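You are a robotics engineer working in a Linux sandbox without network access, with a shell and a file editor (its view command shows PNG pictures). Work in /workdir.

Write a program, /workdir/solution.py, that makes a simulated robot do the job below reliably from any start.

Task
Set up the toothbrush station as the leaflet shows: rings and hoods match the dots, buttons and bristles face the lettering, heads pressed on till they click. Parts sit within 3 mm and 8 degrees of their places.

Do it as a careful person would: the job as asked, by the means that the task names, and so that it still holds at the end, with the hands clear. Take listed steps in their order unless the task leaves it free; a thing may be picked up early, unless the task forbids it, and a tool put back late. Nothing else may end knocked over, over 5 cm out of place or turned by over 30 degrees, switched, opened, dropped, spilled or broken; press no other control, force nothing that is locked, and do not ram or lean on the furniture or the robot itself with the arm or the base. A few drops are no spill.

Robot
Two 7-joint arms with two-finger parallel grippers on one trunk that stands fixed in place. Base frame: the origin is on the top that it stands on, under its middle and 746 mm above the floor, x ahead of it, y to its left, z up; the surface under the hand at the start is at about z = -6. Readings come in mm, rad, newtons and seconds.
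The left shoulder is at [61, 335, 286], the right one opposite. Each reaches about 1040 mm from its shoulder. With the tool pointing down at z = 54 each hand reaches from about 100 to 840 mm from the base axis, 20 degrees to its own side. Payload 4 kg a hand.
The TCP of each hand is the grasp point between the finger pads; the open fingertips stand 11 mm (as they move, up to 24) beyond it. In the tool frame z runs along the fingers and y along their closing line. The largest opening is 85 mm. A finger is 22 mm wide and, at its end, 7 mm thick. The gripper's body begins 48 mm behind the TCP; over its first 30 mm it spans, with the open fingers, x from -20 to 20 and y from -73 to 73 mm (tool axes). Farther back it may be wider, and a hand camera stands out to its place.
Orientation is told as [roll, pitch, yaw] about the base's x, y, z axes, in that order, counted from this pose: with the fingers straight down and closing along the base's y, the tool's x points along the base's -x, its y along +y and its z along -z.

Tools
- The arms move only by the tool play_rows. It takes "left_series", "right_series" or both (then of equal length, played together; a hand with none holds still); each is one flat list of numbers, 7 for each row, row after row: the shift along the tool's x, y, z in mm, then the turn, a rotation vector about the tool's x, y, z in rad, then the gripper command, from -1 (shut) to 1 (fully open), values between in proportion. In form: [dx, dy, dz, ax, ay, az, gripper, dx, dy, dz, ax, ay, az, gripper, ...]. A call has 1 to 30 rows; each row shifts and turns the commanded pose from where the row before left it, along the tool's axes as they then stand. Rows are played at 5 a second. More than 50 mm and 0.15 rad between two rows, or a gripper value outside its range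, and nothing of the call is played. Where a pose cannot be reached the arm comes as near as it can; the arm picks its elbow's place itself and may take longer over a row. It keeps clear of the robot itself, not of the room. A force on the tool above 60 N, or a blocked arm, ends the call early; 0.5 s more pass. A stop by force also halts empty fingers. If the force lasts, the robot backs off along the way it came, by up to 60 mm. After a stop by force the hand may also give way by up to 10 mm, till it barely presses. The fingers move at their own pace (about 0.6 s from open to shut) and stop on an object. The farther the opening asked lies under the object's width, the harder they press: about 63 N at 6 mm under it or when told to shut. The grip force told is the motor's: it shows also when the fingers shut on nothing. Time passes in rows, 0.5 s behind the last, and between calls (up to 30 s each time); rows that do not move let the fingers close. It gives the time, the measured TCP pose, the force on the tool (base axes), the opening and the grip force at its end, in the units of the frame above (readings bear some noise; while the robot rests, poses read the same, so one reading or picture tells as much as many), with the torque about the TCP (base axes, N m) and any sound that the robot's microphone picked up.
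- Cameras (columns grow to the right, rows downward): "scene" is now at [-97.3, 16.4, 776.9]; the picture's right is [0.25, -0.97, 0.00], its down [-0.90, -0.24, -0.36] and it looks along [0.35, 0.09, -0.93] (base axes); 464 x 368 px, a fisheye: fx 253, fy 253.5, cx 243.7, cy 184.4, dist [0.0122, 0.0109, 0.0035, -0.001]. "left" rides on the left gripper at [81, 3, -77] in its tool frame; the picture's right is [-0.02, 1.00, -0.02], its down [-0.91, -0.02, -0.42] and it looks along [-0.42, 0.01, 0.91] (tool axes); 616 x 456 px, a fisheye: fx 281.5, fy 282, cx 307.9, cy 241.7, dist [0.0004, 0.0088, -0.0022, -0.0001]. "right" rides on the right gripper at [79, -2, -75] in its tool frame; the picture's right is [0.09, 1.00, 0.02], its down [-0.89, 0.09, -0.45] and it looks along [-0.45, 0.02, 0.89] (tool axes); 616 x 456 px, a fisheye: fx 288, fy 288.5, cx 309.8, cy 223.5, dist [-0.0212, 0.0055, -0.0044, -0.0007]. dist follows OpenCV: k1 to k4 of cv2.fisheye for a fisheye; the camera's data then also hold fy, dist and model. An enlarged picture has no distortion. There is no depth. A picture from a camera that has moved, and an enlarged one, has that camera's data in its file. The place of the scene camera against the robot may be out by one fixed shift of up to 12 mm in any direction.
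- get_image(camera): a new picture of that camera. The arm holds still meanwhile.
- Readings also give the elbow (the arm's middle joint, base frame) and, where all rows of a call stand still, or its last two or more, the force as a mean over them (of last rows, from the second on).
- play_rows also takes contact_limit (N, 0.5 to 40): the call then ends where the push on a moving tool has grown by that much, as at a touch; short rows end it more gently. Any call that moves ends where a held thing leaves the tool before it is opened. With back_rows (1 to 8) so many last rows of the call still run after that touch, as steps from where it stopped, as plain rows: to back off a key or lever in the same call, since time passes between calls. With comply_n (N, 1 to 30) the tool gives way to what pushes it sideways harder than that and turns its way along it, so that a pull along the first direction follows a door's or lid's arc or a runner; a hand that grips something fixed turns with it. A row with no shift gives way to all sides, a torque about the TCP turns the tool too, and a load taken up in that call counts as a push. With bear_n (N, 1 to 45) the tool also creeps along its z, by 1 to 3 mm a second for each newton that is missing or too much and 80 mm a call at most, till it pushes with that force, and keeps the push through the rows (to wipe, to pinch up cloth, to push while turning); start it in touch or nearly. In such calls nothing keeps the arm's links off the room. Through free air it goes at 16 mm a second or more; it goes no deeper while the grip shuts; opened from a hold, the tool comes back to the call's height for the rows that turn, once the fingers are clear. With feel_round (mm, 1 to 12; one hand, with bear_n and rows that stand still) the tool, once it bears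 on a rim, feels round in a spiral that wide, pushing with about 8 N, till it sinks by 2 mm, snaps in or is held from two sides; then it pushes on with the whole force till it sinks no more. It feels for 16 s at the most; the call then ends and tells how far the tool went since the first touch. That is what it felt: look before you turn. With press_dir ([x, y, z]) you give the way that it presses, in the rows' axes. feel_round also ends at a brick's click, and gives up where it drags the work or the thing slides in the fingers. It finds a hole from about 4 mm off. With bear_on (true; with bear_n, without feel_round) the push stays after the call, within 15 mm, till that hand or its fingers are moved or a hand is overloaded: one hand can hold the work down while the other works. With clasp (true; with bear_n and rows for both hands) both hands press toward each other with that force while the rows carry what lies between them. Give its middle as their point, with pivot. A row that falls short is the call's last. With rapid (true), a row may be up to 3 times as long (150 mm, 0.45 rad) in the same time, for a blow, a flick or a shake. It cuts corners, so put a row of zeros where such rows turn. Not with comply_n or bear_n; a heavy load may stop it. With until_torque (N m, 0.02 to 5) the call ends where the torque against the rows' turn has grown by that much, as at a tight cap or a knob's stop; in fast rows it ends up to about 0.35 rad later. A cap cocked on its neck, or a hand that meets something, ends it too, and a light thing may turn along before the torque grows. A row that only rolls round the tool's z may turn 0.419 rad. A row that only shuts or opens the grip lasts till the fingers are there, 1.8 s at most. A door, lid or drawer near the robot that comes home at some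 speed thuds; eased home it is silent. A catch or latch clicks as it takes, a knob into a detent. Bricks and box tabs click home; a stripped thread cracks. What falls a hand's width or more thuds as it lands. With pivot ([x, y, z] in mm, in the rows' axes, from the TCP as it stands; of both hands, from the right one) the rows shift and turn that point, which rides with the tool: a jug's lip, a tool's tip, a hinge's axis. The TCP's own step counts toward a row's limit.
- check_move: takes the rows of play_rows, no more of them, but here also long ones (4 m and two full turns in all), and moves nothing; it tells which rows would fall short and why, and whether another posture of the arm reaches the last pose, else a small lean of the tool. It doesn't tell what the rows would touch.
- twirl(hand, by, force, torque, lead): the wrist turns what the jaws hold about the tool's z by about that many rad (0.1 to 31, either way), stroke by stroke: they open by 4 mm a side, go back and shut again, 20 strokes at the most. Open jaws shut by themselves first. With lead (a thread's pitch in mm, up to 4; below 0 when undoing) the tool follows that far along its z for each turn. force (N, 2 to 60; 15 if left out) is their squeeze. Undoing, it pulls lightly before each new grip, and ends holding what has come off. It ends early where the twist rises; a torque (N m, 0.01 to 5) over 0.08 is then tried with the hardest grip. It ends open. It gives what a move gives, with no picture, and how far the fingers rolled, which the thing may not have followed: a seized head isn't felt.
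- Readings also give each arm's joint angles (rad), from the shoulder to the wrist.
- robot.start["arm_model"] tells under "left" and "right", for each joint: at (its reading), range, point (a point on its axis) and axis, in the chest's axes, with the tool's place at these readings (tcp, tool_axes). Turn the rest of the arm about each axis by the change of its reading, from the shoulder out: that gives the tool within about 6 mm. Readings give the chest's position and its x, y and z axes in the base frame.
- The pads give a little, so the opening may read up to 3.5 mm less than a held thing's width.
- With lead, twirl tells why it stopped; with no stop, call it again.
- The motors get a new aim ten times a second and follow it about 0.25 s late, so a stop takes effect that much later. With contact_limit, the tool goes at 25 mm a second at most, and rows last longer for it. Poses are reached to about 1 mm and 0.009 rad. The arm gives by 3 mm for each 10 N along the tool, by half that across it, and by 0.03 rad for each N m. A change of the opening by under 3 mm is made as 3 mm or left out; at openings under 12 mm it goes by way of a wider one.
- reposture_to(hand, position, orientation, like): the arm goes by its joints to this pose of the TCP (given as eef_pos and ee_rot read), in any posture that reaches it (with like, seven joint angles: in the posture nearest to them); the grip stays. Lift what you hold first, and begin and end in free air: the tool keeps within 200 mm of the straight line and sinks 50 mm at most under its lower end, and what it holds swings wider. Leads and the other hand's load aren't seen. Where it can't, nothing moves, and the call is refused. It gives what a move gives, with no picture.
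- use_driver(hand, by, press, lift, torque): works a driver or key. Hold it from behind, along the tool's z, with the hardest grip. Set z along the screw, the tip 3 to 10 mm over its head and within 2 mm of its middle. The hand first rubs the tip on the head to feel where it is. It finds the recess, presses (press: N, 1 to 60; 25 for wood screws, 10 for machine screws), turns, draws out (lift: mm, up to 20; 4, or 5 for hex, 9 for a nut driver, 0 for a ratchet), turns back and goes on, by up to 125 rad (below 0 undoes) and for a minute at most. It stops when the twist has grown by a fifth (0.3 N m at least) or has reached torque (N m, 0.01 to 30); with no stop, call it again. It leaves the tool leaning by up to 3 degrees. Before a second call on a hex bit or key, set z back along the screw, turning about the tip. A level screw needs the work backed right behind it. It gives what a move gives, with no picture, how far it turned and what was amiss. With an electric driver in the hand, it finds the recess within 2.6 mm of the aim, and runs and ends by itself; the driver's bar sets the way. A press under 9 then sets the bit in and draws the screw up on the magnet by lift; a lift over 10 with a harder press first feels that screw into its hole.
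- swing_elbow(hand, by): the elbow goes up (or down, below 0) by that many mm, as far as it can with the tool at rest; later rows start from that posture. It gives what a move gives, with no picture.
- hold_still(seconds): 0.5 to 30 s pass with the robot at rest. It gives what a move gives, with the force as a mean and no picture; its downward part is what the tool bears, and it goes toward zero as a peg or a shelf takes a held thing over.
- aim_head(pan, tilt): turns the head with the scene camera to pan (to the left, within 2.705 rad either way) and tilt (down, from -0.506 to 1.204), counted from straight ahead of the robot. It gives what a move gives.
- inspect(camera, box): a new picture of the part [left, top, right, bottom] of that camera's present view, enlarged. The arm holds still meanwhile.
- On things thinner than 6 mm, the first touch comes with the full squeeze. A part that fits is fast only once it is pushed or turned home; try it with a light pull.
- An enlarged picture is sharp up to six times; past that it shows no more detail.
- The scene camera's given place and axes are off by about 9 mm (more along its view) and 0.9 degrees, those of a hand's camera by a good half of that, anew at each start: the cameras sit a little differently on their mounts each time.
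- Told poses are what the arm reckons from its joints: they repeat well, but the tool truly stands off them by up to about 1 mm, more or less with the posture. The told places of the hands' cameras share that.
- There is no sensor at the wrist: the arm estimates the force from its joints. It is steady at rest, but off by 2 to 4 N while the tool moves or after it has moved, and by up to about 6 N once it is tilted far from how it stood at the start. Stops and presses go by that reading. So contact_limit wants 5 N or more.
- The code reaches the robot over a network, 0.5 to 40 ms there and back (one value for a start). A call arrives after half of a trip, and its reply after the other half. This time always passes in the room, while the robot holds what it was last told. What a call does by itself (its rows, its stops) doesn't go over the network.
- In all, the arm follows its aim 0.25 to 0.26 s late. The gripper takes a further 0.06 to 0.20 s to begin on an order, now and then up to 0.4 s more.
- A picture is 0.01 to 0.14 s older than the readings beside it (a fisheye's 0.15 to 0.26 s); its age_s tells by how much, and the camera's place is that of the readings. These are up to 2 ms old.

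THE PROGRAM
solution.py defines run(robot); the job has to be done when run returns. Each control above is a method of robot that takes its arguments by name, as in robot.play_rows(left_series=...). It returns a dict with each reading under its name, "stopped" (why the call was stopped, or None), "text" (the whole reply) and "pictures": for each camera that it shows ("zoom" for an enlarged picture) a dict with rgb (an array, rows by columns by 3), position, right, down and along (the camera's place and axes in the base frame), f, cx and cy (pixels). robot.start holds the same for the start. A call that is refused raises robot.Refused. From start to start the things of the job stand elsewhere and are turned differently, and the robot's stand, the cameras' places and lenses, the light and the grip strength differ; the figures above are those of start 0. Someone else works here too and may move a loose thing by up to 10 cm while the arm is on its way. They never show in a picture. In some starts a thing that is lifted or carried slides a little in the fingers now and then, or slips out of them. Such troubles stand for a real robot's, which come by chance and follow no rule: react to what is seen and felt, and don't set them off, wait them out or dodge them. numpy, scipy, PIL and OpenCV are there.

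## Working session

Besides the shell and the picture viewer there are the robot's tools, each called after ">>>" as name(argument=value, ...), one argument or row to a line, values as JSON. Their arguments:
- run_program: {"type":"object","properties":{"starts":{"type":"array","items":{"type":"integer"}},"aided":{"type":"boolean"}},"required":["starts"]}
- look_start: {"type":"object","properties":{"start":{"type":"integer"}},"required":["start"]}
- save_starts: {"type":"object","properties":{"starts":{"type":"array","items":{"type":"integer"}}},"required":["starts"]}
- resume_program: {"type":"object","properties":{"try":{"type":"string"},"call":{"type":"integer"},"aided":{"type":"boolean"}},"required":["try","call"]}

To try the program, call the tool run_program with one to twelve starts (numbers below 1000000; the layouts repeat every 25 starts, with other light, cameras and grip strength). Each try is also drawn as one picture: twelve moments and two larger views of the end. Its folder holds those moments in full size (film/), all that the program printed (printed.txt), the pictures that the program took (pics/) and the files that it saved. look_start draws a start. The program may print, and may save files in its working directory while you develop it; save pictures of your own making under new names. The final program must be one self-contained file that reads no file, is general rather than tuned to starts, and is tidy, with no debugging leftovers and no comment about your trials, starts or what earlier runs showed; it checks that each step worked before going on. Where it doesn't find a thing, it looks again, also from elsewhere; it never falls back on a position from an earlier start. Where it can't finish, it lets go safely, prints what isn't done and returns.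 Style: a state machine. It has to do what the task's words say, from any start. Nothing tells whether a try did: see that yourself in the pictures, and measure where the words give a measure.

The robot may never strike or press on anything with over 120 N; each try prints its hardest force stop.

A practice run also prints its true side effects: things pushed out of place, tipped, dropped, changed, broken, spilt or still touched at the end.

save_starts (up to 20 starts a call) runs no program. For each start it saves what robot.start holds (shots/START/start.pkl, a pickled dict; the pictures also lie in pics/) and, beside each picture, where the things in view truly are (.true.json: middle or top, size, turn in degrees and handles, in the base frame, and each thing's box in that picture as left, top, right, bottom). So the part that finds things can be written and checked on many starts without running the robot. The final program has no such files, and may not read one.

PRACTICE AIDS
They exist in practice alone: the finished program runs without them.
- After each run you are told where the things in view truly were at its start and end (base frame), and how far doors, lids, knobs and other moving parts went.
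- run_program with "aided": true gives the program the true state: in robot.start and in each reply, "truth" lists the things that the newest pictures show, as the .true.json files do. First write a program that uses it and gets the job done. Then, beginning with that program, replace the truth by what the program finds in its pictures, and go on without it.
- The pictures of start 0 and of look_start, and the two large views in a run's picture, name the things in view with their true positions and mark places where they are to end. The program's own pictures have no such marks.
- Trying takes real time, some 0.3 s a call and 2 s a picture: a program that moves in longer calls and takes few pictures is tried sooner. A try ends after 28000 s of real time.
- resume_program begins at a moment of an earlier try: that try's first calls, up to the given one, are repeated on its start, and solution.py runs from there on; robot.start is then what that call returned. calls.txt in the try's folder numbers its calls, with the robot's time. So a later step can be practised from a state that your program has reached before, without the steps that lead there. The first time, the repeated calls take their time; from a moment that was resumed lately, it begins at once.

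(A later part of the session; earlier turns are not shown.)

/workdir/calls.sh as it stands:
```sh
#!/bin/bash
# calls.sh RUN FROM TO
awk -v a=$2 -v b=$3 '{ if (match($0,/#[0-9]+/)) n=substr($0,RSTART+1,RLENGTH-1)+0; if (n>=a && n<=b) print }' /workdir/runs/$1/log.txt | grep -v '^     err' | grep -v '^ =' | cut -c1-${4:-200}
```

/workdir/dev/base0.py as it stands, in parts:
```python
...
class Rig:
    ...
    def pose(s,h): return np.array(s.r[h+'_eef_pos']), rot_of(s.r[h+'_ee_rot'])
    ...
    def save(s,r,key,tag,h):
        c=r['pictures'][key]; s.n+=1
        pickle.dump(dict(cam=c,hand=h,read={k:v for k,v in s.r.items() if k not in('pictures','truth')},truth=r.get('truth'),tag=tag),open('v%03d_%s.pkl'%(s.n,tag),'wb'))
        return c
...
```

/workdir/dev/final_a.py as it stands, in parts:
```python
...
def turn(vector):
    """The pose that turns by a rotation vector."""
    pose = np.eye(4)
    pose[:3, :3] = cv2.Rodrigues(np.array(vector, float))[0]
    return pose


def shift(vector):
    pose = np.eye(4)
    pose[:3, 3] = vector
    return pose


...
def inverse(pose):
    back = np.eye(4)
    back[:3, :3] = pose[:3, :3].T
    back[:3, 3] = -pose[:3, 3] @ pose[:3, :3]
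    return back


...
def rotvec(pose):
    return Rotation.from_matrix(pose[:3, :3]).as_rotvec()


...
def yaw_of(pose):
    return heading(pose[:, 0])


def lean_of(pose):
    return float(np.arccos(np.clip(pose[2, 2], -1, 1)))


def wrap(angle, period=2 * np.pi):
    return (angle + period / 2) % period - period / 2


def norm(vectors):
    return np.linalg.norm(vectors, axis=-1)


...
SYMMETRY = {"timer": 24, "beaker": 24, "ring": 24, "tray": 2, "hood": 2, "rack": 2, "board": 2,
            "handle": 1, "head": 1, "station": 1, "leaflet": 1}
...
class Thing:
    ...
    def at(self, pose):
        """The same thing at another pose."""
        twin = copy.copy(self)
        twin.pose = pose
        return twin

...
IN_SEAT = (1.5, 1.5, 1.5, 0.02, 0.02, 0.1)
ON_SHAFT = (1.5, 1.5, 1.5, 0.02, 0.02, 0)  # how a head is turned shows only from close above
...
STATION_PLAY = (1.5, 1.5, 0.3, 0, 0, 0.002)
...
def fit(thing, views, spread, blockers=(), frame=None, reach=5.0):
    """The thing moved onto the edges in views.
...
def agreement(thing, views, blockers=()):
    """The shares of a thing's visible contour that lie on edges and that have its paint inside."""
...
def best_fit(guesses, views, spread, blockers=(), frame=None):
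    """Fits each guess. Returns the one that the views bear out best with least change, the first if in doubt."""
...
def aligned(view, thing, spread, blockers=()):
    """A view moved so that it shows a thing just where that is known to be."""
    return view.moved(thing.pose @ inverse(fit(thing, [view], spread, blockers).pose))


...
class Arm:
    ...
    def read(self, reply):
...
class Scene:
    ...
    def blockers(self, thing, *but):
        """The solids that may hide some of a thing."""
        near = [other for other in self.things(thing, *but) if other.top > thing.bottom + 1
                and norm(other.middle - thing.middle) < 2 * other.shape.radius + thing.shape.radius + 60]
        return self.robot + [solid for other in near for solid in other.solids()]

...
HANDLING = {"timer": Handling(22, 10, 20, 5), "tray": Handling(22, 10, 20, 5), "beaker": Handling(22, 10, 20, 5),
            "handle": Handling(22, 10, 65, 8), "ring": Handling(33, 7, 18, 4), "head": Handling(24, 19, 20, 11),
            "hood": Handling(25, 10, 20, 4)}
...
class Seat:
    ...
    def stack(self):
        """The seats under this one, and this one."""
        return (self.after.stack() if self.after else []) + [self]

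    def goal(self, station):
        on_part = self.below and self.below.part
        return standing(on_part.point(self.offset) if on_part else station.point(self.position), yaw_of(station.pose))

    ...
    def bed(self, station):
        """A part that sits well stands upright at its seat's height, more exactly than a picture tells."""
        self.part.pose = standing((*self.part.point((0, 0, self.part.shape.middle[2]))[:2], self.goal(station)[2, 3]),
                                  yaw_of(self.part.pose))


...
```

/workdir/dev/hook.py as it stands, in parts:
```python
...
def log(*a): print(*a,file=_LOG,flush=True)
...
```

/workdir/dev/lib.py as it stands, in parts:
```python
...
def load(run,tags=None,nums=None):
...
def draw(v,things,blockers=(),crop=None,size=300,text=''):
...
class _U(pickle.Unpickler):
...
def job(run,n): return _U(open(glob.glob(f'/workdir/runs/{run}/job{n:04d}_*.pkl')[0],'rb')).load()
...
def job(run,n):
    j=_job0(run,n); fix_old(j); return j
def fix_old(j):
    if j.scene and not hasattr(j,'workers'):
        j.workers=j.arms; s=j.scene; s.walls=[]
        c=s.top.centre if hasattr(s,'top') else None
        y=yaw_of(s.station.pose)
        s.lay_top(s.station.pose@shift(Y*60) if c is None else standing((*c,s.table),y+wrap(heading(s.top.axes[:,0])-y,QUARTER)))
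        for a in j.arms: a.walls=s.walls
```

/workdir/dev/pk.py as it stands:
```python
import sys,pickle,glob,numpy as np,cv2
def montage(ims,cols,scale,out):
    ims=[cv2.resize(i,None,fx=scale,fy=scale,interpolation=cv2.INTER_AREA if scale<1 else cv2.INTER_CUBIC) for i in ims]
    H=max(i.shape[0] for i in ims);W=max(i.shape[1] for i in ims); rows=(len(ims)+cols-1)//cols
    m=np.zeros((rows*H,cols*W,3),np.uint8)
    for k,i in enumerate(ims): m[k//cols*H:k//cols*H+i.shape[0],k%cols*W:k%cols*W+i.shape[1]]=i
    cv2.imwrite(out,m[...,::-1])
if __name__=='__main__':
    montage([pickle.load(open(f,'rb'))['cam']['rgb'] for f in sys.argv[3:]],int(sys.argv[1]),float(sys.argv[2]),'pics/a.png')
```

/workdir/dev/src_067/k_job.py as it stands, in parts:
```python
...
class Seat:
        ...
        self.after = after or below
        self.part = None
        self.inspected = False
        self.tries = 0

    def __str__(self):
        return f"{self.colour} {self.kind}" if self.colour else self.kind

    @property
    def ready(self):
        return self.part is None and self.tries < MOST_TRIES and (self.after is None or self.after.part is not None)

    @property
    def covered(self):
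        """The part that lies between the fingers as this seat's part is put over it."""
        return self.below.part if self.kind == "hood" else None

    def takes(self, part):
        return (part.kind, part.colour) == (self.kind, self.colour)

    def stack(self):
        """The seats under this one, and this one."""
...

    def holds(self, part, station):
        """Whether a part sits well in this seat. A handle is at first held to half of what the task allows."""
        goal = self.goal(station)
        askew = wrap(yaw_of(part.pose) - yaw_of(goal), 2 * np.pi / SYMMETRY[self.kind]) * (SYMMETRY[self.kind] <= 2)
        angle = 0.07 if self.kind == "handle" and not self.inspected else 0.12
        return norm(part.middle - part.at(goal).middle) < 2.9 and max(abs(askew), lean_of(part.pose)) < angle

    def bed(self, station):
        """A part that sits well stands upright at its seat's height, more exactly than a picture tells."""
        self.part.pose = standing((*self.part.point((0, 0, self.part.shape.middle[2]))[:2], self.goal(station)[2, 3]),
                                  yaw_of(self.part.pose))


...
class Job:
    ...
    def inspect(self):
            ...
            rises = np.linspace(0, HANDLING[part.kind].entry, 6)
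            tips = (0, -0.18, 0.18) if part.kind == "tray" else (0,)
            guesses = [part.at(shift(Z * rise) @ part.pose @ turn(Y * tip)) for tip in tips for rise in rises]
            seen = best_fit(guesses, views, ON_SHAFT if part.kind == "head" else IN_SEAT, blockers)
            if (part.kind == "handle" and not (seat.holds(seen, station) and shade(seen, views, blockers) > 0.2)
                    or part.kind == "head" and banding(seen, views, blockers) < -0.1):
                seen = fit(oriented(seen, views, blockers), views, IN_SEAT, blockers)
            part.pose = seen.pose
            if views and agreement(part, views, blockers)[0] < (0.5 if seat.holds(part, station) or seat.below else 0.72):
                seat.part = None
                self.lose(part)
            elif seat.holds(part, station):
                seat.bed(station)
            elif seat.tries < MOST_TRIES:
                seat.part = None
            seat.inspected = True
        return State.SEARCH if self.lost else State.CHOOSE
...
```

```bash
cd /workdir/dev; ls ../runs/069_start215/job* | tail -22 | xargs -n1 basename | tr '\n' ' '; cat > t91.py <<'E'
from lib import *
from PIL import Image
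run='069_start215'
j=job(run,706); S=j.scene.station
V=load(run,nums=[710,714,649,653,516,519,610,614])
ims=[]
for v in V:
    b=j.scene.blockers(S)
    for sp in (STATION_PLAY,(1.5,1.5,1.5,0,0,0.002),(3,3,3,0,0,0.004),(3,3,3,0.004,0.004,0.004)):
        f=fit(S,[v],sp,b); print(v.number,v.camera.name,v.eye.round(),(f.pose-S.pose)[:3,3],rotvec(f.pose@inverse(S.pose))*1000,np.array(agreement(f,[v],b)))
    if v.number in(710,714): ims.append(draw(aligned(v,S,STATION_PLAY,b),[S]+[s.part for s in j.seats if s.part and s.kind=='handle'],size=600))
Image.fromarray(np.hstack(ims)).save('/tmp/a.png')
E
python t91.py
```

```text
job0548_APPROACH.pkl job0548_CHOOSE.pkl job0563_INSERT.pkl job0568_APPROACH.pkl job0583_INSERT.pkl job0588_APPROACH.pkl job0601_INSERT.pkl job0614_APPROACH.pkl job0614_CHOOSE.pkl job0629_INSERT.pkl job0642_RELEASE.pkl job0653_CHOOSE.pkl job0653_EXAMINE.pkl job0679_APPROACH.pkl job0694_APPROACH.pkl job0706_INSPECT.pkl job0714_CHOOSE.pkl job0714_EXAMINE.pkl job0742_APPROACH.pkl job0756_INSPECT.pkl job0764_CHOOSE.pkl job0764_DONE.pkl 516 left [ 206. -209.  321.] [ 0.33  0.49 -0.3 ] [ 0.    0.   -0.31] [0.89 0.  ]
516 left [ 206. -209.  321.] [ 0.67  0.78 -1.11] [ 0.    0.   -0.18] [0.91 0.  ]
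516 left [ 206. -209.  321.] [ 0.74  0.85 -1.28] [ 0.    0.   -0.16] [0.91 0.  ]
516 left [ 206. -209.  321.] [ 0.84  0.92 -1.39] [ 1.35 -1.2   0.18] [0.91 0.  ]
519 left [163. -33. 322.] [ 0.47 -0.13 -0.17] [0.   0.   1.54] [0.9 0. ]
519 left [163. -33. 322.] [ 0.78 -0.18 -0.72] [0.   0.   1.74] [0.9 0. ]
519 left [163. -33. 322.] [ 0.84 -0.2  -0.82] [0.  0.  2.6] [0.91 0.  ]
519 left [163. -33. 322.] [ 0.9  -0.24 -0.89] [-1.34 -0.47  2.03] [0.91 0.  ]
610 right [196.  -3. 342.] [0.46 0.83 0.11] [0.   0.   0.09] [0.86 0.  ]
610 right [196.  -3. 342.] [0.32 0.91 0.47] [0.   0.   0.38] [0.87 0.  ]
610 right [196.  -3. 342.] [0.29 0.93 0.55] [0.   0.   0.54] [0.87 0.  ]
610 right [196.  -3. 342.] [0.23 0.89 0.5 ] [-1.45  2.27  0.09] [0.87 0.  ]
614 right [ 201. -164.  342.] [0.86 0.24 0.08] [0. 0. 2.] [0.89 0.  ]
614 right [ 201. -164.  342.] [0.74 0.19 0.36] [0.   0.   1.92] [0.89 0.  ]
614 right [ 201. -164.  342.] [0.82 0.23 0.21] [0.   0.   2.83] [0.9 0. ]
614 right [ 201. -164.  342.] [0.72 0.15 0.35] [-1.84  0.73  2.2 ] [0.9 0. ]
649 right [195.  -2. 370.] [0.71 0.94 0.19] [ 0.    0.   -0.04] [0.86 0.  ]
649 right [195.  -2. 370.] [0.44 1.04 0.92] [ 0.    0.   -0.06] [0.86 0.  ]
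649 right [195.  -2. 370.] [0.38 1.06 1.07] [ 0.    0.   -0.17] [0.86 0.  ]
649 right [195.  -2. 370.] [0.4  1.04 1.01] [-0.91 -0.08 -0.44] [0.86 0.  ]
653 right [ 201. -164.  369.] [ 0.67 -0.17  0.07] [0.   0.   1.73] [0.84 0.  ]
653 right [ 201. -164.  369.] [ 0.55 -0.23  0.33] [0.   0.   1.74] [0.85 0.  ]
653 right [ 201. -164.  369.] [ 0.57 -0.22  0.32] [0.   0.   2.45] [0.85 0.  ]
653 right [ 201. -164.  369.] [ 0.51 -0.26  0.35] [-2.11  1.    1.97] [0.85 0.  ]
710 right [196.  -2. 342.] [0.85 0.7  0.19] [ 0.  0. -0.] [0.86 0.  ]
710 right [196.  -2. 342.] [0.49 0.85 1.  ] [0.   0.   0.04] [0.86 0.  ]
710 right [196.  -2. 342.] [0.43 0.89 1.16] [0.   0.   0.01] [0.86 0.  ]
710 right [196.  -2. 342.] [0.37 0.84 1.09] [-1.36  2.46 -0.24] [0.86 0.  ]
714 right [ 200. -164.  342.] [0.62 0.29 0.05] [0.   0.   1.96] [0.88 0.  ]
714 right [ 200. -164.  342.] [0.54 0.24 0.24] [0.   0.   1.87] [0.88 0.  ]
714 right [ 200. -164.  342.] [0.56 0.26 0.19] [0.   0.   2.63] [0.88 0.  ]
714 right [ 200. -164.  342.] [0.53 0.22 0.24] [-1.4   0.1   2.11] [0.89 0.  ]
```

View /tmp/a.png

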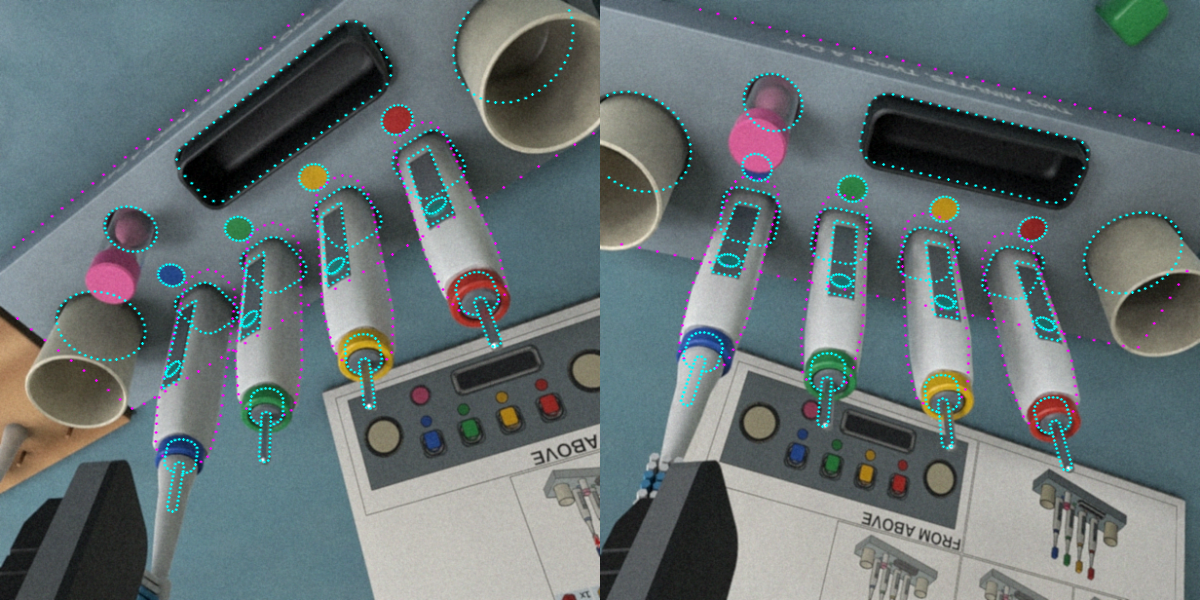

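```bash
cd /workdir/dev; cat > t92.py <<'E'
from lib import *
import re
out=[]
for d in sorted(sum((glob.glob(f'/workdir/runs/{r}_*') for r in sys.argv[2:]),[])):
    run=d.split('/')[-1]; log=open(d+'/log.txt').read()
    for m in re.finditer(r'>> INSPECT #(\d+)\n(.*?)(?=>> )',log,re.S):
        nums=[int(x) for x in re.findall(r'look #(\d+)',m[2])]
        if not nums: continue
        fs=[f for f in glob.glob(d+'/job%04d_*.pkl'%nums[-1]) if f.endswith(('CHOOSE.pkl','SEARCH.pkl'))]
        pre=glob.glob(d+'/job%04d_INSPECT.pkl'%int(m[1]))
        if not pre+fs: continue
        j=_U(open((pre+fs)[0],'rb')).load() if 0 else __import__('lib')._U(open((pre+fs)[0],'rb')).load(); fix_old(j)
        station=j.scene.station
        views=[aligned(v,station,STATION_PLAY,j.scene.blockers(station)) for v in load(run,nums=nums)]
        stacks=[s.stack() for s in j.seats if s.part and (s.below or not s.inspected)]
        for seat in [s for s in j.seats if s.part and any(s in k for k in stacks)]:
            part,blockers=seat.part,j.scene.blockers(seat.part)
            rises=np.linspace(0,HANDLING[part.kind].entry,6); tips=(0,-0.18,0.18) if part.kind=='tray' else (0,)
            g=[part.at(shift(Z*r)@part.pose@turn(Y*t)) for t in tips for r in rises]
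            seen=best_fit(g,views,ON_SHAFT if part.kind=='head' else IN_SEAT,blockers); G=seat.goal(station)
            o=seen.middle-seen.at(G).middle; yaw=wrap(yaw_of(seen.pose)-yaw_of(G),2*np.pi/SYMMETRY[seat.kind])*(SYMMETRY[seat.kind]<3)
            out.append((run,nums[-1],seat.kind,seat.inspected,norm(o[:2]),o[2],yaw,lean_of(seen.pose),agreement(seen,views,blockers)[0]))
            part.pose=seen.pose
            if norm(o)<5: seat.bed(station)
    pickle.dump(out,open(sys.argv[1],'wb'))
E
(OMP_NUM_THREADS=1 timeout 560 python t92.py /tmp/i1.pkl 066 069 & OMP_NUM_THREADS=1 timeout 560 python t92.py /tmp/i2.pkl 067 063; wait); cat > t93.py <<'E'
import pickle,numpy as np
np.set_printoptions(precision=2,suppress=True,linewidth=200)
R=pickle.load(open('/tmp/i1.pkl','rb'))+pickle.load(open('/tmp/i2.pkl','rb'))
print(len({r[0] for r in R}),'runs')
for k in('timer','tray','beaker','handle','ring','head','hood'):
    A=np.array([r[4:] for r in R if r[2]==k]); print(k,len(A),'xy',np.percentile(A[:,0],[50,95,100]),'z',np.percentile(A[:,1],[0,5,50,95,100]),'yaw',np.percentile(abs(A[:,2]),[50,95,100]),'lean',np.percentile(A[:,3],[50,95,100]),'ag',np.percentile(A[:,4],[0,5,50]))
for r in R:
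    if np.hypot(r[4],r[5])>2.6 or abs(r[6])>0.09 or r[8]<0.58: print(r[:4],np.array(r[4:]))
E
python t93.py
```

```text
19 runs
timer 19 xy [0.91 1.22 1.36] z [0.32 0.41 0.68 1.1  1.51] yaw [0. 0. 0.] lean [0.   0.01 0.01] ag [0.78 0.79 0.84]
tray 24 xy [0.92 2.47 3.43] z [-1.82 -1.44 -0.85 12.43 13.68] yaw [0.01 0.15 0.16] lean [0.01 0.15 0.19] ag [0.84 0.86 0.91]
beaker 36 xy [0.63 1.16 1.44] z [-1.12 -1.03 -0.38  0.64  1.05] yaw [0. 0. 0.] lean [0.01 0.01 0.02] ag [0.84 0.84 0.9 ]
handle 337 xy [0.98 1.86 2.37] z [-0.96 -0.45  0.01  0.66  3.35] yaw [0.01 0.04 0.07] lean [0.01 0.02 0.03] ag [0.74 0.81 0.86]
ring 264 xy [0.88 1.36 1.6 ] z [-0.8  -0.57  0.01  0.44  0.71] yaw [0. 0. 0.] lean [0.   0.   0.01] ag [0.7  0.76 0.87]
head 165 xy [1.31 2.   2.52] z [-0.46 -0.28  0.16  0.57  0.72] yaw [0.02 0.05 0.11] lean [0.   0.01 0.03] ag [0.69 0.78 0.88]
hood 70 xy [0.98 1.53 1.74] z [-1.16 -0.9  -0.36  0.19  1.36] yaw [0.02 0.05 0.07] lean [0.01 0.01 0.02] ag [0.68 0.7  0.82]
('066_start116', 1227, 'head', True) [1.27 0.13 0.11 0.   0.92]
('066_start122', 162, 'tray', False) [ 1.88  9.1  -0.14  0.02  0.86]
('066_start122', 181, 'tray', False) [ 2.23 12.48 -0.02  0.17  0.91]
('066_start122', 200, 'tray', False) [ 2.51 12.13 -0.16  0.01  0.88]
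('066_start122', 248, 'tray', False) [ 3.43 13.68 -0.16  0.02  0.87]
('066_start122', 269, 'tray', False) [ 0.98  9.6  -0.01  0.19  0.94]
('069_start215', 548, 'handle', True) [ 0.86  2.99 -0.01  0.01  0.9 ]
('069_start215', 614, 'handle', True) [ 1.11  2.68 -0.02  0.02  0.89]
('069_start215', 614, 'handle', True) [ 0.39  2.9  -0.04  0.01  0.89]
('069_start215', 614, 'handle', True) [ 0.83  3.06 -0.02  0.01  0.88]
('069_start215', 614, 'handle', True) [ 0.69  3.   -0.02  0.01  0.88]
('069_start215', 653, 'handle', True) [ 0.56  3.35 -0.02  0.01  0.89]
('069_start215', 714, 'handle', False) [1.15 3.1  0.01 0.01 0.87]
('069_start215', 714, 'handle', False) [ 0.6   3.19 -0.    0.01  0.88]
('069_start215', 714, 'handle', True) [ 0.63  3.06 -0.02  0.01  0.88]
('069_start215', 764, 'handle', True) [ 0.63  3.19 -0.02  0.02  0.86]
('069_start215', 764, 'handle', False) [ 0.98  3.06 -0.01  0.01  0.86]
('069_start215', 764, 'handle', True) [ 0.74  3.17 -0.    0.01  0.88]
('069_start215', 764, 'handle', True) [ 0.56  3.23 -0.02  0.01  0.89]
('067_start143', 794, 'handle', True) [0.64 2.53 0.   0.02 0.85]
```

```bash
cd /workdir; grep -h "press head" runs/0[4-6]*/log.txt | sed -E 's/.*(clicks [0-9]+)/\1/' | sort | uniq -c; grep "press head.*clicks 0" runs/0[4-6]*/log.txt | cut -c1-150; ./calls.sh 069_start215 630 643 230 | sed -E 's/ q \[.*\] +\[/ [/; s/ q \[[^]]*\]//'
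```

```text
      8 clicks 0
    173 clicks 1
runs/054_start48/log.txt: * press head [ 2.2  -1.05  6.07] RELEASE clicks 0
runs/054_start48/log.txt: * press head [ 2.58 -0.9   6.31] RELEASE clicks 0
runs/054_start48/log.txt: * press head [4.14 0.32 4.81] RELEASE clicks 0
runs/066_start116/log.txt: * press head [  1.34   0.16 -23.52] RELEASE clicks 0
runs/066_start116/log.txt: * press head [  0.5    0.17 -23.4 ] RELEASE clicks 0
runs/066_start116/log.txt: * press head [  0.86   0.24 -23.16] RELEASE clicks 0
runs/066_start116/log.txt: * press head [  0.83  -0.02 -23.39] RELEASE clicks 0
runs/066_start116/log.txt: * press head [  0.93  -0.2  -23.39] RELEASE clicks 0
   #630 987.0 play 1  r [390.1, -152.7, 263.2] [0.0, -0.017, -2.944] F [0.2, 0.8, 0.7] Tz 0.06 o 12.0 88.9   
   #631 989.3 play 11 {'contact_limit': 8} r [390.4, -152.2, 232.5] [0.0, -0.017, -2.944] F [-0.4, 1.0, -1.1] Tz -0.01 o 12.0 88.7 stopped in row 9 (right hand): the force on the tool change
 * insert head [ 0.56  0.35 14.38] PRESS clicks 0
>> PRESS #631
   #632 990.0 play 1  r [389.4, -152.4, 230.0] [0.0, -0.019, -2.945] F [0.4, 1.4, -0.8] Tz -0.09 o 12.0 88.3   
   #633 990.7 play 1  r [390.2, -152.4, 228.8] [0.0, -0.018, -2.945] F [-0.4, 1.5, 0.9] Tz 0.02 o 12.0 88.6   
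   #634 991.5 play 1  r [390.5, -152.2, 228.4] [-0.002, -0.016, -2.945] F [-0.9, 1.3, 4.9] Tz 0.07 o 12.0 89.0   
   #635 992.2 play 1  r [389.9, -151.9, 227.8] [-0.002, -0.016, -2.945] F [-1.0, 1.5, 6.2] Tz 0.04 o 12.0 88.9   
   #636 993.0 play 1  r [390.5, -152.2, 226.9] [-0.001, -0.014, -2.944] F [-1.9, 0.8, 9.4] Tz 0.08 o 12.0 88.5   
   #637 993.7 play 1  r [390.4, -152.3, 226.0] [-0.002, -0.012, -2.944] F [-2.3, 1.2, 12.6] Tz 0.14 o 12.0 88.5   
   #638 994.4 play 1  r [390.5, -151.8, 225.5] [-0.002, -0.012, -2.944] F [-2.5, 0.1, 14.7] Tz 0.16 o 12.0 88.8   
   #639 995.2 play 1  r [390.9, -152.0, 225.1] [-0.004, -0.012, -2.943] F [-2.9, 0.2, 17.7] Tz 0.17 o 12.0 88.5   
   #640 995.9 play 1  r [390.9, -152.4, 221.1] [-0.004, -0.014, -2.945] F [-2.4, 1.0, 13.3] Tz 0.15 o 12.0 88.6   
   #641 996.6 play 1  r [390.9, -151.6, 218.9] [-0.002, -0.013, -2.944] F [-2.8, 1.1, 13.2] Tz 0.18 o 12.0 88.9 ['heard: snap'] 
   #642 997.6 play 2  r [389.8, -153.2, 218.9] [-0.002, -0.016, -2.945] F [-1.6, 1.9, 1.0] Tz 0.1 o 12.0 88.7   
 * press head [-0.04 -0.65  0.78] RELEASE clicks 1
>> RELEASE #642
   #643 998.5 play 1  r [389.8, -151.9, 218.6] [-0.002, -0.016, -2.945] F [-1.9, 1.6, 0.3] Tz 0.08 o 20.0 0.0   
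```

```bash
cd /workdir; python - <<'E'
p='src/k_job.py'; s=open(p).read()
a=s.index('    def holds(self, part, station):'); b=s.index('    def bed(self, station):')
s=s[:a]+'''    def holds(self, part, station):
        """Whether a part sits well in this seat. A ring on a handle can make that look a little higher than it is."""
        goal, handle = self.goal(station), self.kind == "handle"
        off = part.middle - part.at(goal).middle
        askew = wrap(yaw_of(part.pose) - yaw_of(goal), 2 * np.pi / SYMMETRY[self.kind]) * (SYMMETRY[self.kind] <= 2)
        return (norm(off[:2]) < (2.9 if self.fresh else 4) and abs(off[2]) < (5 if handle else 2.9)
                and max(abs(askew), lean_of(part.pose)) < (0.07 if handle and self.fresh else 0.12))

'''+s[b:]
old='''    @property
    def covered(self):'''
s=s.replace(old,'''    @property
    def fresh(self):
        """Whether this is a well whose part is yet to be inspected. Such a part is held to the tightest limits."""
        return not self.below and not self.inspected

'''+old)
old="(0.5 if seat.holds(part, station) or seat.below else 0.72):"
assert old in s
s=s.replace(old,"(0.72 if seat.fresh and not seat.holds(part, station) else 0.5):")
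open(p,'w').write(s)
E
diff -r src dev/src_067; python build.py dev/hook.py; rm -f log.txt; cat rep.py
```

```text
diff -r src/k_job.py dev/src_067/k_job.py
56,60d55
<     def fresh(self):
<         """Whether this is a well whose part is yet to be inspected. Such a part is held to the tightest limits."""
<         return not self.below and not self.inspected
< 
<     @property
77,79c72,73
<         """Whether a part sits well in this seat. A ring on a handle can make that look a little higher than it is."""
<         goal, handle = self.goal(station), self.kind == "handle"
<         off = part.middle - part.at(goal).middle
---
>         """Whether a part sits well in this seat. A handle is at first held to half of what the task allows."""
>         goal = self.goal(station)
81,82c75,76
<         return (norm(off[:2]) < (2.9 if self.fresh else 4) and abs(off[2]) < (5 if handle else 2.9)
<                 and max(abs(askew), lean_of(part.pose)) < (0.07 if handle and self.fresh else 0.12))
---
>         angle = 0.07 if self.kind == "handle" and not self.inspected else 0.12
>         return norm(part.middle - part.at(goal).middle) < 2.9 and max(abs(askew), lean_of(part.pose)) < angle
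707c701
<             if views and agreement(part, views, blockers)[0] < (0.72 if seat.fresh and not seat.holds(part, station) else 0.5):
---
>             if views and agreement(part, views, blockers)[0] < (0.5 if seat.holds(part, station) or seat.below else 0.72):
import sys,re,glob
for d in sorted(glob.glob('/workdir/runs/%s*'%sys.argv[1])):
    print('##',d[14:]); out=[]
    for l in open(d+'/log.txt'):
        l=l.rstrip()
        if '!!' not in l and not l.startswith('wall') and 'REFUSED' not in l and 'Error' not in l: continue
        l=re.sub(r'(\d)\.\d*',r'\1',l.replace('!! ','').replace(' !!','')); l=re.sub(r' +',' ',l)
        l=re.sub(r"EXC (\w+) (#\d+) Halted \['FORCED DROP (.*)'\]",r'DROP\2\3',l)
        l=re.sub(r"EXC (\w+) (#\d+) Halted .*left the tool.*",r'SLIP \1\2',l)
        l=re.sub(r"EXC (\w+) (#\d+) Halted .*out of reach.*?\(row \d+: ([^;]*);.*",r'REACH \1\2 \3',l)
        l=re.sub(r' TRUTH-err \[ ?-?[01] -?[01] -?[01] ?\] \S+ tilt',' t',l).replace('TRUTH-err','ERR')
        l=re.sub(r'== (#\d+) (.*) DETOUR (\w)\w+ cost (\d+).*',r'DET\1 \2 \3\4',l)
        l=re.sub(r'(\w+) -> (\w+) (#\d+).*',r'\1>\2\3',l).replace('° lean ','/').replace('°','')
        l=re.sub(r'\* inspect (.*) BAD (\[.*?\] \S+) .*',r'BAD \1\2',l)
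        if l.startswith('recover>SEARCH'): continue
        k=re.sub(r'#\d+','',l)
        if out and out[-1][0]==k: out[-1][2]+=1
        elif 'missing' in l and any(o[0]==k for o in out) or '>SURVEY' in l and any('>SURVEY' in o[0] for o in out[-3:]): pass
        else: out.append([k,l.strip(),1])
    s='; '.join(l[:130]+('x%d'%n)*(n>1) for k,l,n in out)
    print(re.sub(r'; (DROP|SLIP)',r'\n\1',s)[:int(sys.argv[2]) if len(sys.argv)>2 else 2500])
```

>>> run_program(
  starts=[215,201,204,207,210,213],
  aided=false,
)

```text
start 215: the program ran to its end; ended at 2285 s after 1465 calls; force stops 0; side effects: none; picture: runs/070_start215/film.png
truly, at the start (base frame, mm): toothbrush handle middle [178.0, 348.0, 81.0], turned 81.0 degrees; red ring middle [468.0, -133.0, -3.0], turned -47.0 degrees; red hood middle [602.0, -413.0, 8.0], turned 123.0 degrees; toothbrush handle middle [194.0, 294.0, 82.0], turned -176.0 degrees; yellow ring middle [531.0, -247.0, -3.0], turned -107.0 degrees; yellow hood middle [274.0, -395.0, 8.0], turned -91.0 degrees; toothbrush handle middle [210.0, 239.0, 82.0], turned -42.0 degrees; green ring middle [293.0, -547.0, -3.0], turned 152.0 degrees; green hood middle [214.0, -25.0, 8.0], turned -106.0 degrees; toothbrush handle middle [226.0, 185.0, 81.0], turned 15.0 degrees; blue ring middle [511.0, -203.0, -3.0], turned -132.0 degrees; blue hood middle [234.0, -261.0, 8.0], turned -122.0 degrees; rinsing beaker middle [445.0, 362.0, 33.0], turned -139.0 degrees; rinsing beaker middle [360.0, 334.0, 33.0], turned -156.0 degrees; floss tray middle [544.0, -403.0, 10.0], turned 110.0 degrees; sand timer middle [323.0, 272.0, 29.0], turned -128.0 degrees
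truly, at the end (base frame, mm): toothbrush handle middle [355.0, -3.0, 87.0], turned -79.0 degrees; red ring middle [355.0, -2.0, 140.0], turned 52.0 degrees; red hood middle [350.0, -3.0, 212.0], turned 102.0 degrees; toothbrush handle middle [366.0, -53.0, 87.0], turned -79.0 degrees; yellow ring middle [366.0, -53.0, 140.0], turned -47.0 degrees; yellow hood middle [478.0, 79.0, 2.0], turned 70.0 degrees; toothbrush handle middle [377.0, -103.0, 87.0], turned -80.0 degrees; green ring middle [378.0, -103.0, 140.0], turned -104.0 degrees; green hood middle [373.0, -102.0, 212.0], turned -79.0 degrees; toothbrush handle middle [387.0, -152.0, 87.0], turned -78.0 degrees; blue ring middle [387.0, -152.0, 140.0], turned -174.0 degrees; blue hood middle [383.0, -153.0, 212.0], turned -78.0 degrees; rinsing beaker middle [316.0, 49.0, 45.0], turned 172.0 degrees; rinsing beaker middle [372.0, -217.0, 45.0], turned 141.0 degrees; floss tray middle [301.0, -62.0, 22.0], turned -78.0 degrees; sand timer middle [322.0, -163.0, 42.0], turned 169.0 degrees
Not in place: yellow hood

start 201: the program ran to its end; ended at 1465 s after 874 calls; force stops 0; side effects: none; picture: runs/070_start201/film.png
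truly, at the start (base frame, mm): toothbrush handle middle [320.0, 260.0, 85.0], turned 82.0 degrees; red ring middle [362.0, -560.0, 2.0], turned -165.0 degrees; red hood middle [388.0, -364.0, 12.0], turned 164.0 degrees; toothbrush handle middle [312.0, 204.0, 85.0], turned 28.0 degrees; yellow ring middle [25.0, -242.0, 2.0], turned -99.0 degrees; yellow hood middle [151.0, -524.0, 23.0], turned -131.0 degrees; toothbrush handle middle [305.0, 148.0, 85.0], turned -5.0 degrees; green hood middle [389.0, -228.0, 12.0], turned -145.0 degrees; toothbrush handle middle [297.0, 92.0, 85.0], turned 82.0 degrees; blue ring middle [394.0, -425.0, 2.0], turned -150.0 degrees; blue hood middle [199.0, -358.0, 12.0], turned 49.0 degrees; rinsing beaker middle [437.0, 271.0, 37.0], turned -148.0 degrees; rinsing beaker middle [390.0, 73.0, 37.0], turned -105.0 degrees; floss tray middle [409.0, -485.0, 15.0], turned -158.0 degrees; sand timer middle [411.0, 176.0, 34.0], turned -159.0 degrees; brush head middle [277.0, -417.0, 47.0], turned -78.0 degrees
truly, at the end (base frame, mm): toothbrush handle middle [309.0, -134.0, 91.0], turned -99.0 degrees; red ring middle [316.0, -85.0, 143.0], turned -84.0 degrees; red hood middle [312.0, -85.0, 214.0], turned 82.0 degrees; toothbrush handle middle [300.0, -185.0, 91.0], turned -100.0 degrees; yellow ring middle [309.0, -134.0, 143.0], turned -166.0 degrees; yellow hood middle [305.0, -133.0, 214.0], turned -98.0 degrees; toothbrush handle middle [295.0, -233.0, 91.0], turned -98.0 degrees; green ring middle [300.0, -185.0, 143.0], turned -73.0 degrees; green hood middle [297.0, -183.0, 214.0], turned -99.0 degrees; toothbrush handle middle [316.0, -85.0, 91.0], turned -97.0 degrees; blue ring middle [294.0, -233.0, 143.0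], turned -96.0 degrees; blue hood middle [291.0, -233.0, 214.0], turned 82.0 degrees; rinsing beaker middle [298.0, -21.0, 49.0], turned 173.0 degrees; rinsing beaker middle [257.0, -289.0, 49.0], turned -84.0 degrees; floss tray middle [245.0, -120.0, 27.0], turned -99.0 degrees; sand timer middle [230.0, -221.0, 46.0], turned 177.0 degrees
The toothbrush station is set up.

start 204: the program ran to its end; ended at 1235 s after 819 calls; force stops 0; side effects: none; picture: runs/070_start204/film.png
truly, at the start (base frame, mm): toothbrush handle middle [98.0, 222.0, 77.0], turned 8.0 degrees; red ring middle [336.0, -242.0, 9.0], turned -92.0 degrees; red hood middle [238.0, -189.0, 9.0], turned 84.0 degrees; toothbrush handle middle [106.0, 169.0, 77.0], turned 79.0 degrees; yellow ring middle [551.0, -448.0, -1.0], turned 106.0 degrees; yellow hood middle [291.0, -500.0, 9.0], turned 144.0 degrees; toothbrush handle middle [115.0, 116.0, 77.0], turned 109.0 degrees; green ring middle [605.0, -335.0, -1.0], turned -129.0 degrees; green hood middle [204.0, -11.0, 9.0], turned -19.0 degrees; toothbrush handle middle [123.0, 63.0, 78.0], turned -49.0 degrees; blue ring middle [200.0, -365.0, -1.0], turned 138.0 degrees; blue hood middle [385.0, -507.0, 9.0], turned 37.0 degrees; rinsing beaker middle [205.0, 350.0, 32.0], turned -82.0 degrees; rinsing beaker middle [298.0, 319.0, 32.0], turned 3.0 degrees; floss tray middle [508.0, -284.0, 11.0], turned -12.0 degrees; sand timer middle [418.0, -61.0, 29.0], turned -75.0 degrees
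truly, at the end (base frame, mm): toothbrush handle middle [322.0, 45.0, 83.0], turned -79.0 degrees; red ring middle [321.0, 45.0, 133.0], turned 38.0 degrees; red hood middle [318.0, 43.0, 201.0], turned 101.0 degrees; toothbrush handle middle [331.0, -2.0, 83.0], turned -80.0 degrees; yellow ring middle [331.0, -2.0, 133.0], turned -179.0 degrees; yellow hood middle [327.0, -2.0, 200.0], turned -79.0 degrees; toothbrush handle middle [341.0, -49.0, 83.0], turned -80.0 degrees; green ring middle [340.0, -49.0, 133.0], turned -65.0 degrees; green hood middle [337.0, -50.0, 201.0], turned -79.0 degrees; toothbrush handle middle [349.0, -96.0, 83.0], turned -81.0 degrees; blue ring middle [349.0, -96.0, 133.0], turned 59.0 degrees; blue hood middle [345.0, -97.0, 200.0], turned 101.0 degrees; rinsing beaker middle [286.0, 95.0, 44.0], turned 43.0 degrees; rinsing beaker middle [333.0, -158.0, 44.0], turned -166.0 degrees; floss tray middle [270.0, -10.0, 23.0], turned 101.0 degrees; sand timer middle [287.0, -106.0, 41.0], turned -64.0 degrees
The toothbrush station is set up.

start 207: the program ran to its end; ended at 1281 s after 863 calls; force stops 0; side effects: none; picture: runs/070_start207/film.png
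truly, at the start (base frame, mm): toothbrush handle middle [207.0, 356.0, 77.0], turned -80.0 degrees; red ring middle [168.0, -504.0, -3.0], turned 94.0 degrees; red hood middle [486.0, -283.0, 7.0], turned -158.0 degrees; toothbrush handle middle [198.0, 302.0, 77.0], turned 130.0 degrees; yellow ring middle [364.0, -180.0, -3.0], turned 23.0 degrees; yellow hood middle [414.0, -296.0, 7.0], turned -5.0 degrees; toothbrush handle middle [190.0, 248.0, 77.0], turned 108.0 degrees; green ring middle [319.0, -581.0, -3.0], turned -65.0 degrees; green hood middle [473.0, -433.0, 7.0], turned -84.0 degrees; toothbrush handle middle [181.0, 194.0, 77.0], turned -114.0 degrees; blue ring middle [253.0, -509.0, -3.0], turned 107.0 degrees; blue hood middle [170.0, -377.0, 7.0], turned -11.0 degrees; rinsing beaker middle [342.0, 362.0, 31.0], turned -20.0 degrees; rinsing beaker middle [385.0, 283.0, 31.0], turned -42.0 degrees; floss tray middle [55.0, -156.0, 9.0], turned 32.0 degrees; sand timer middle [40.0, 124.0, 28.0], turned 94.0 degrees
truly, at the end (base frame, mm): toothbrush handle middle [269.0, 24.0, 83.0], turned -88.0 degrees; red ring middle [269.0, 25.0, 133.0], turned -133.0 degrees; red hood middle [265.0, 24.0, 203.0], turned -88.0 degrees; toothbrush handle middle [270.0, -24.0, 83.0], turned -88.0 degrees; yellow ring middle [270.0, -24.0, 133.0], turned 40.0 degrees; yellow hood middle [266.0, -24.0, 203.0], turned 92.0 degrees; toothbrush handle middle [272.0, -73.0, 83.0], turned -87.0 degrees; green ring middle [271.0, -73.0, 133.0], turned 35.0 degrees; green hood middle [267.0, -73.0, 203.0], turned 92.0 degrees; toothbrush handle middle [273.0, -121.0, 83.0], turned -89.0 degrees; blue ring middle [273.0, -121.0, 133.0], turned -100.0 degrees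; blue hood middle [269.0, -121.0, 203.0], turned -88.0 degrees; rinsing beaker middle [241.0, 82.0, 42.0], turned -92.0 degrees; rinsing beaker middle [249.0, -181.0, 42.0], turned -115.0 degrees; floss tray middle [207.0, -21.0, 21.0], turned 92.0 degrees; sand timer middle [210.0, -120.0, 39.0], turned 80.0 degrees
The toothbrush station is set up.

start 210: the program ran to its end; ended at 1607 s after 983 calls; force stops 0; side effects: none; picture: runs/070_start210/film.png
truly, at the start (base frame, mm): toothbrush handle middle [186.0, 301.0, 85.0], turned -118.0 degrees; red ring middle [453.0, -119.0, -1.0], turned 167.0 degrees; red hood middle [435.0, -411.0, 10.0], turned -40.0 degrees; toothbrush handle middle [189.0, 243.0, 85.0], turned -98.0 degrees; yellow ring middle [486.0, -411.0, -1.0], turned -61.0 degrees; yellow hood middle [235.0, -379.0, 10.0], turned 175.0 degrees; toothbrush handle middle [193.0, 184.0, 85.0], turned -164.0 degrees; green ring middle [432.0, -228.0, -1.0], turned 98.0 degrees; green hood middle [197.0, -54.0, 10.0], turned 149.0 degrees; toothbrush handle middle [196.0, 126.0, 85.0], turned -146.0 degrees; blue ring middle [646.0, -267.0, -1.0], turned -27.0 degrees; blue hood middle [227.0, -198.0, 10.0], turned 30.0 degrees; rinsing beaker middle [393.0, 287.0, 35.0], turned 75.0 degrees; rinsing beaker middle [566.0, 293.0, 35.0], turned 67.0 degrees; floss tray middle [498.0, -312.0, 12.0], turned -86.0 degrees; sand timer middle [258.0, 342.0, 32.0], turned 130.0 degrees
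truly, at the end (base frame, mm): toothbrush handle middle [367.0, 56.0, 91.0], turned -92.0 degrees; red ring middle [368.0, 56.0, 145.0], turned 179.0 degrees; red hood middle [362.0, 57.0, 219.0], turned 89.0 degrees; toothbrush handle middle [366.0, -48.0, 91.0], turned -94.0 degrees; yellow ring middle [366.0, 4.0, 145.0], turned -5.0 degrees; yellow hood middle [361.0, 5.0, 219.0], turned -91.0 degrees; toothbrush handle middle [366.0, 4.0, 91.0], turned -92.0 degrees; green ring middle [366.0, -48.0, 145.0], turned 125.0 degrees; green hood middle [362.0, -48.0, 219.0], turned 89.0 degrees; toothbrush handle middle [363.0, -100.0, 91.0], turned -91.0 degrees; blue ring middle [363.0, -99.0, 145.0], turned 18.0 degrees; blue hood middle [359.0, -101.0, 219.0], turned -91.0 degrees; rinsing beaker middle [334.0, -160.0, 48.0], turned 14.0 degrees; rinsing beaker middle [340.0, 119.0, 48.0], turned -39.0 degrees; floss tray middle [299.0, 12.0, 25.0], turned 89.0 degrees; sand timer middle [297.0, -94.0, 44.0], turned 71.0 degrees
The toothbrush station is set up.

start 213: the program ran to its end; ended at 1660 s after 994 calls; force stops 0; side effects: none; picture: runs/070_start213/film.png
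truly, at the start (base frame, mm): toothbrush handle middle [466.0, 468.0, 79.0], turned -59.0 degrees; red ring middle [148.0, -80.0, 0.0], turned -38.0 degrees; red hood middle [287.0, -80.0, 10.0], turned -102.0 degrees; toothbrush handle middle [428.0, 432.0, 78.0], turned -13.0 degrees; yellow ring middle [308.0, -281.0, 6.0], turned -38.0 degrees; yellow hood middle [153.0, -328.0, 10.0], turned 121.0 degrees; toothbrush handle middle [389.0, 395.0, 78.0], turned -130.0 degrees; green ring middle [307.0, -426.0, 0.0], turned 114.0 degrees; green hood middle [331.0, -343.0, 10.0], turned 10.0 degrees; toothbrush handle middle [350.0, 358.0, 78.0], turned 57.0 degrees; blue ring middle [223.0, -323.0, 6.0], turned -15.0 degrees; blue hood middle [130.0, -200.0, 10.0], turned -68.0 degrees; rinsing beaker middle [672.0, 426.0, 33.0], turned 106.0 degrees; rinsing beaker middle [553.0, 433.0, 33.0], turned 73.0 degrees; floss tray middle [421.0, -232.0, 12.0], turned 96.0 degrees; sand timer middle [352.0, 549.0, 30.0], turned 163.0 degrees
truly, at the end (base frame, mm): toothbrush handle middle [384.0, 183.0, 84.0], turned -107.0 degrees; red ring middle [384.0, 183.0, 133.0], turned -13.0 degrees; red hood middle [381.0, 185.0, 201.0], turned 72.0 degrees; toothbrush handle middle [370.0, 137.0, 84.0], turned -108.0 degrees; yellow ring middle [369.0, 137.0, 133.0], turned -66.0 degrees; yellow hood middle [366.0, 139.0, 201.0], turned 72.0 degrees; toothbrush handle middle [356.0, 92.0, 84.0], turned -108.0 degrees; green ring middle [355.0, 92.0, 133.0], turned -127.0 degrees; green hood middle [352.0, 93.0, 201.0], turned 72.0 degrees; toothbrush handle middle [341.0, 46.0, 84.0], turned -107.0 degrees; blue ring middle [341.0, 47.0, 133.0], turned -14.0 degrees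; blue hood middle [336.0, 48.0, 201.0], turned 72.0 degrees; rinsing beaker middle [377.0, 246.0, 45.0], turned 73.0 degrees; rinsing beaker middle [298.0, 0.0, 45.0], turned 10.0 degrees; floss tray middle [312.0, 162.0, 24.0], turned 72.0 degrees; sand timer middle [282.0, 68.0, 42.0], turned 85.0 degrees
The toothbrush station is set up.
```

```bash
cd /workdir; python rep.py 070 1200
```

```text
## 070_start201
SLIP carry#372; found handle (461 -180 12 | -75/78); DET#474 handle l34; DET#696 head r22; wall 1460 cpu 269
## 070_start204
SLIP carry#209; found beaker (287 276 17 | 12/87)
SLIP carry#529; found yellow ring (462 -230 -4 | 0/0); wall 1246 cpu 165
## 070_start207
insert>AIM#162x2; approach>SEARCH#205; found beaker (315 429 -8 | 0/0); wall 1288 cpu 161
## 070_start210
SLIP lift#399; found handle (183 196 35 | -170/90); approach>SEARCH#661; found red hood (436 -467 -5 | 145/0); approach>SEARCH#681; found head (389 -291 13 | -106/92)
SLIP carry#705; found head (450 -142 -5 | -91/0); DET#820 head r40; DET#838 head r24; wall 1555 cpu 270
## 070_start213
SLIP carry#170; found tray (186 16 -3 | 82/0); approach>SEARCH#189; found tray (107 -16 -5 | 83/1); DET#202 tray r26; DET#599 blue ring r37; DET#641 yellow ring r31; approach>SEARCH#766; found head (303 -130 6 | -93/0)
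SLIP carry#921; found yellow hood (355 -304 -3 | -48/3); wall 1598 cpu 261
## 070_start215
approach>SEARCH#701; missing ring yellow []; search>SURVEY#728; found yellow ring (275 -392 25 | 171/126); DET#1237 yellow ring r40; approach>CHOOSE#1243; DET#1243 yellow ring r40; DET#1262 yellow ring r33; approach>SEARCH#1268; found yellow ring (110 105 -0 | -12/63); approach>CHOOSE#1295; DET#1295 yellow ring r37; insert>AIM#1334x2; approach>SEARCH#1359; found blue hood (222 -209 -9 | 56/0); approach>SEARCH#1419; missing hood yellow []; wall 2111 cpu 433
```

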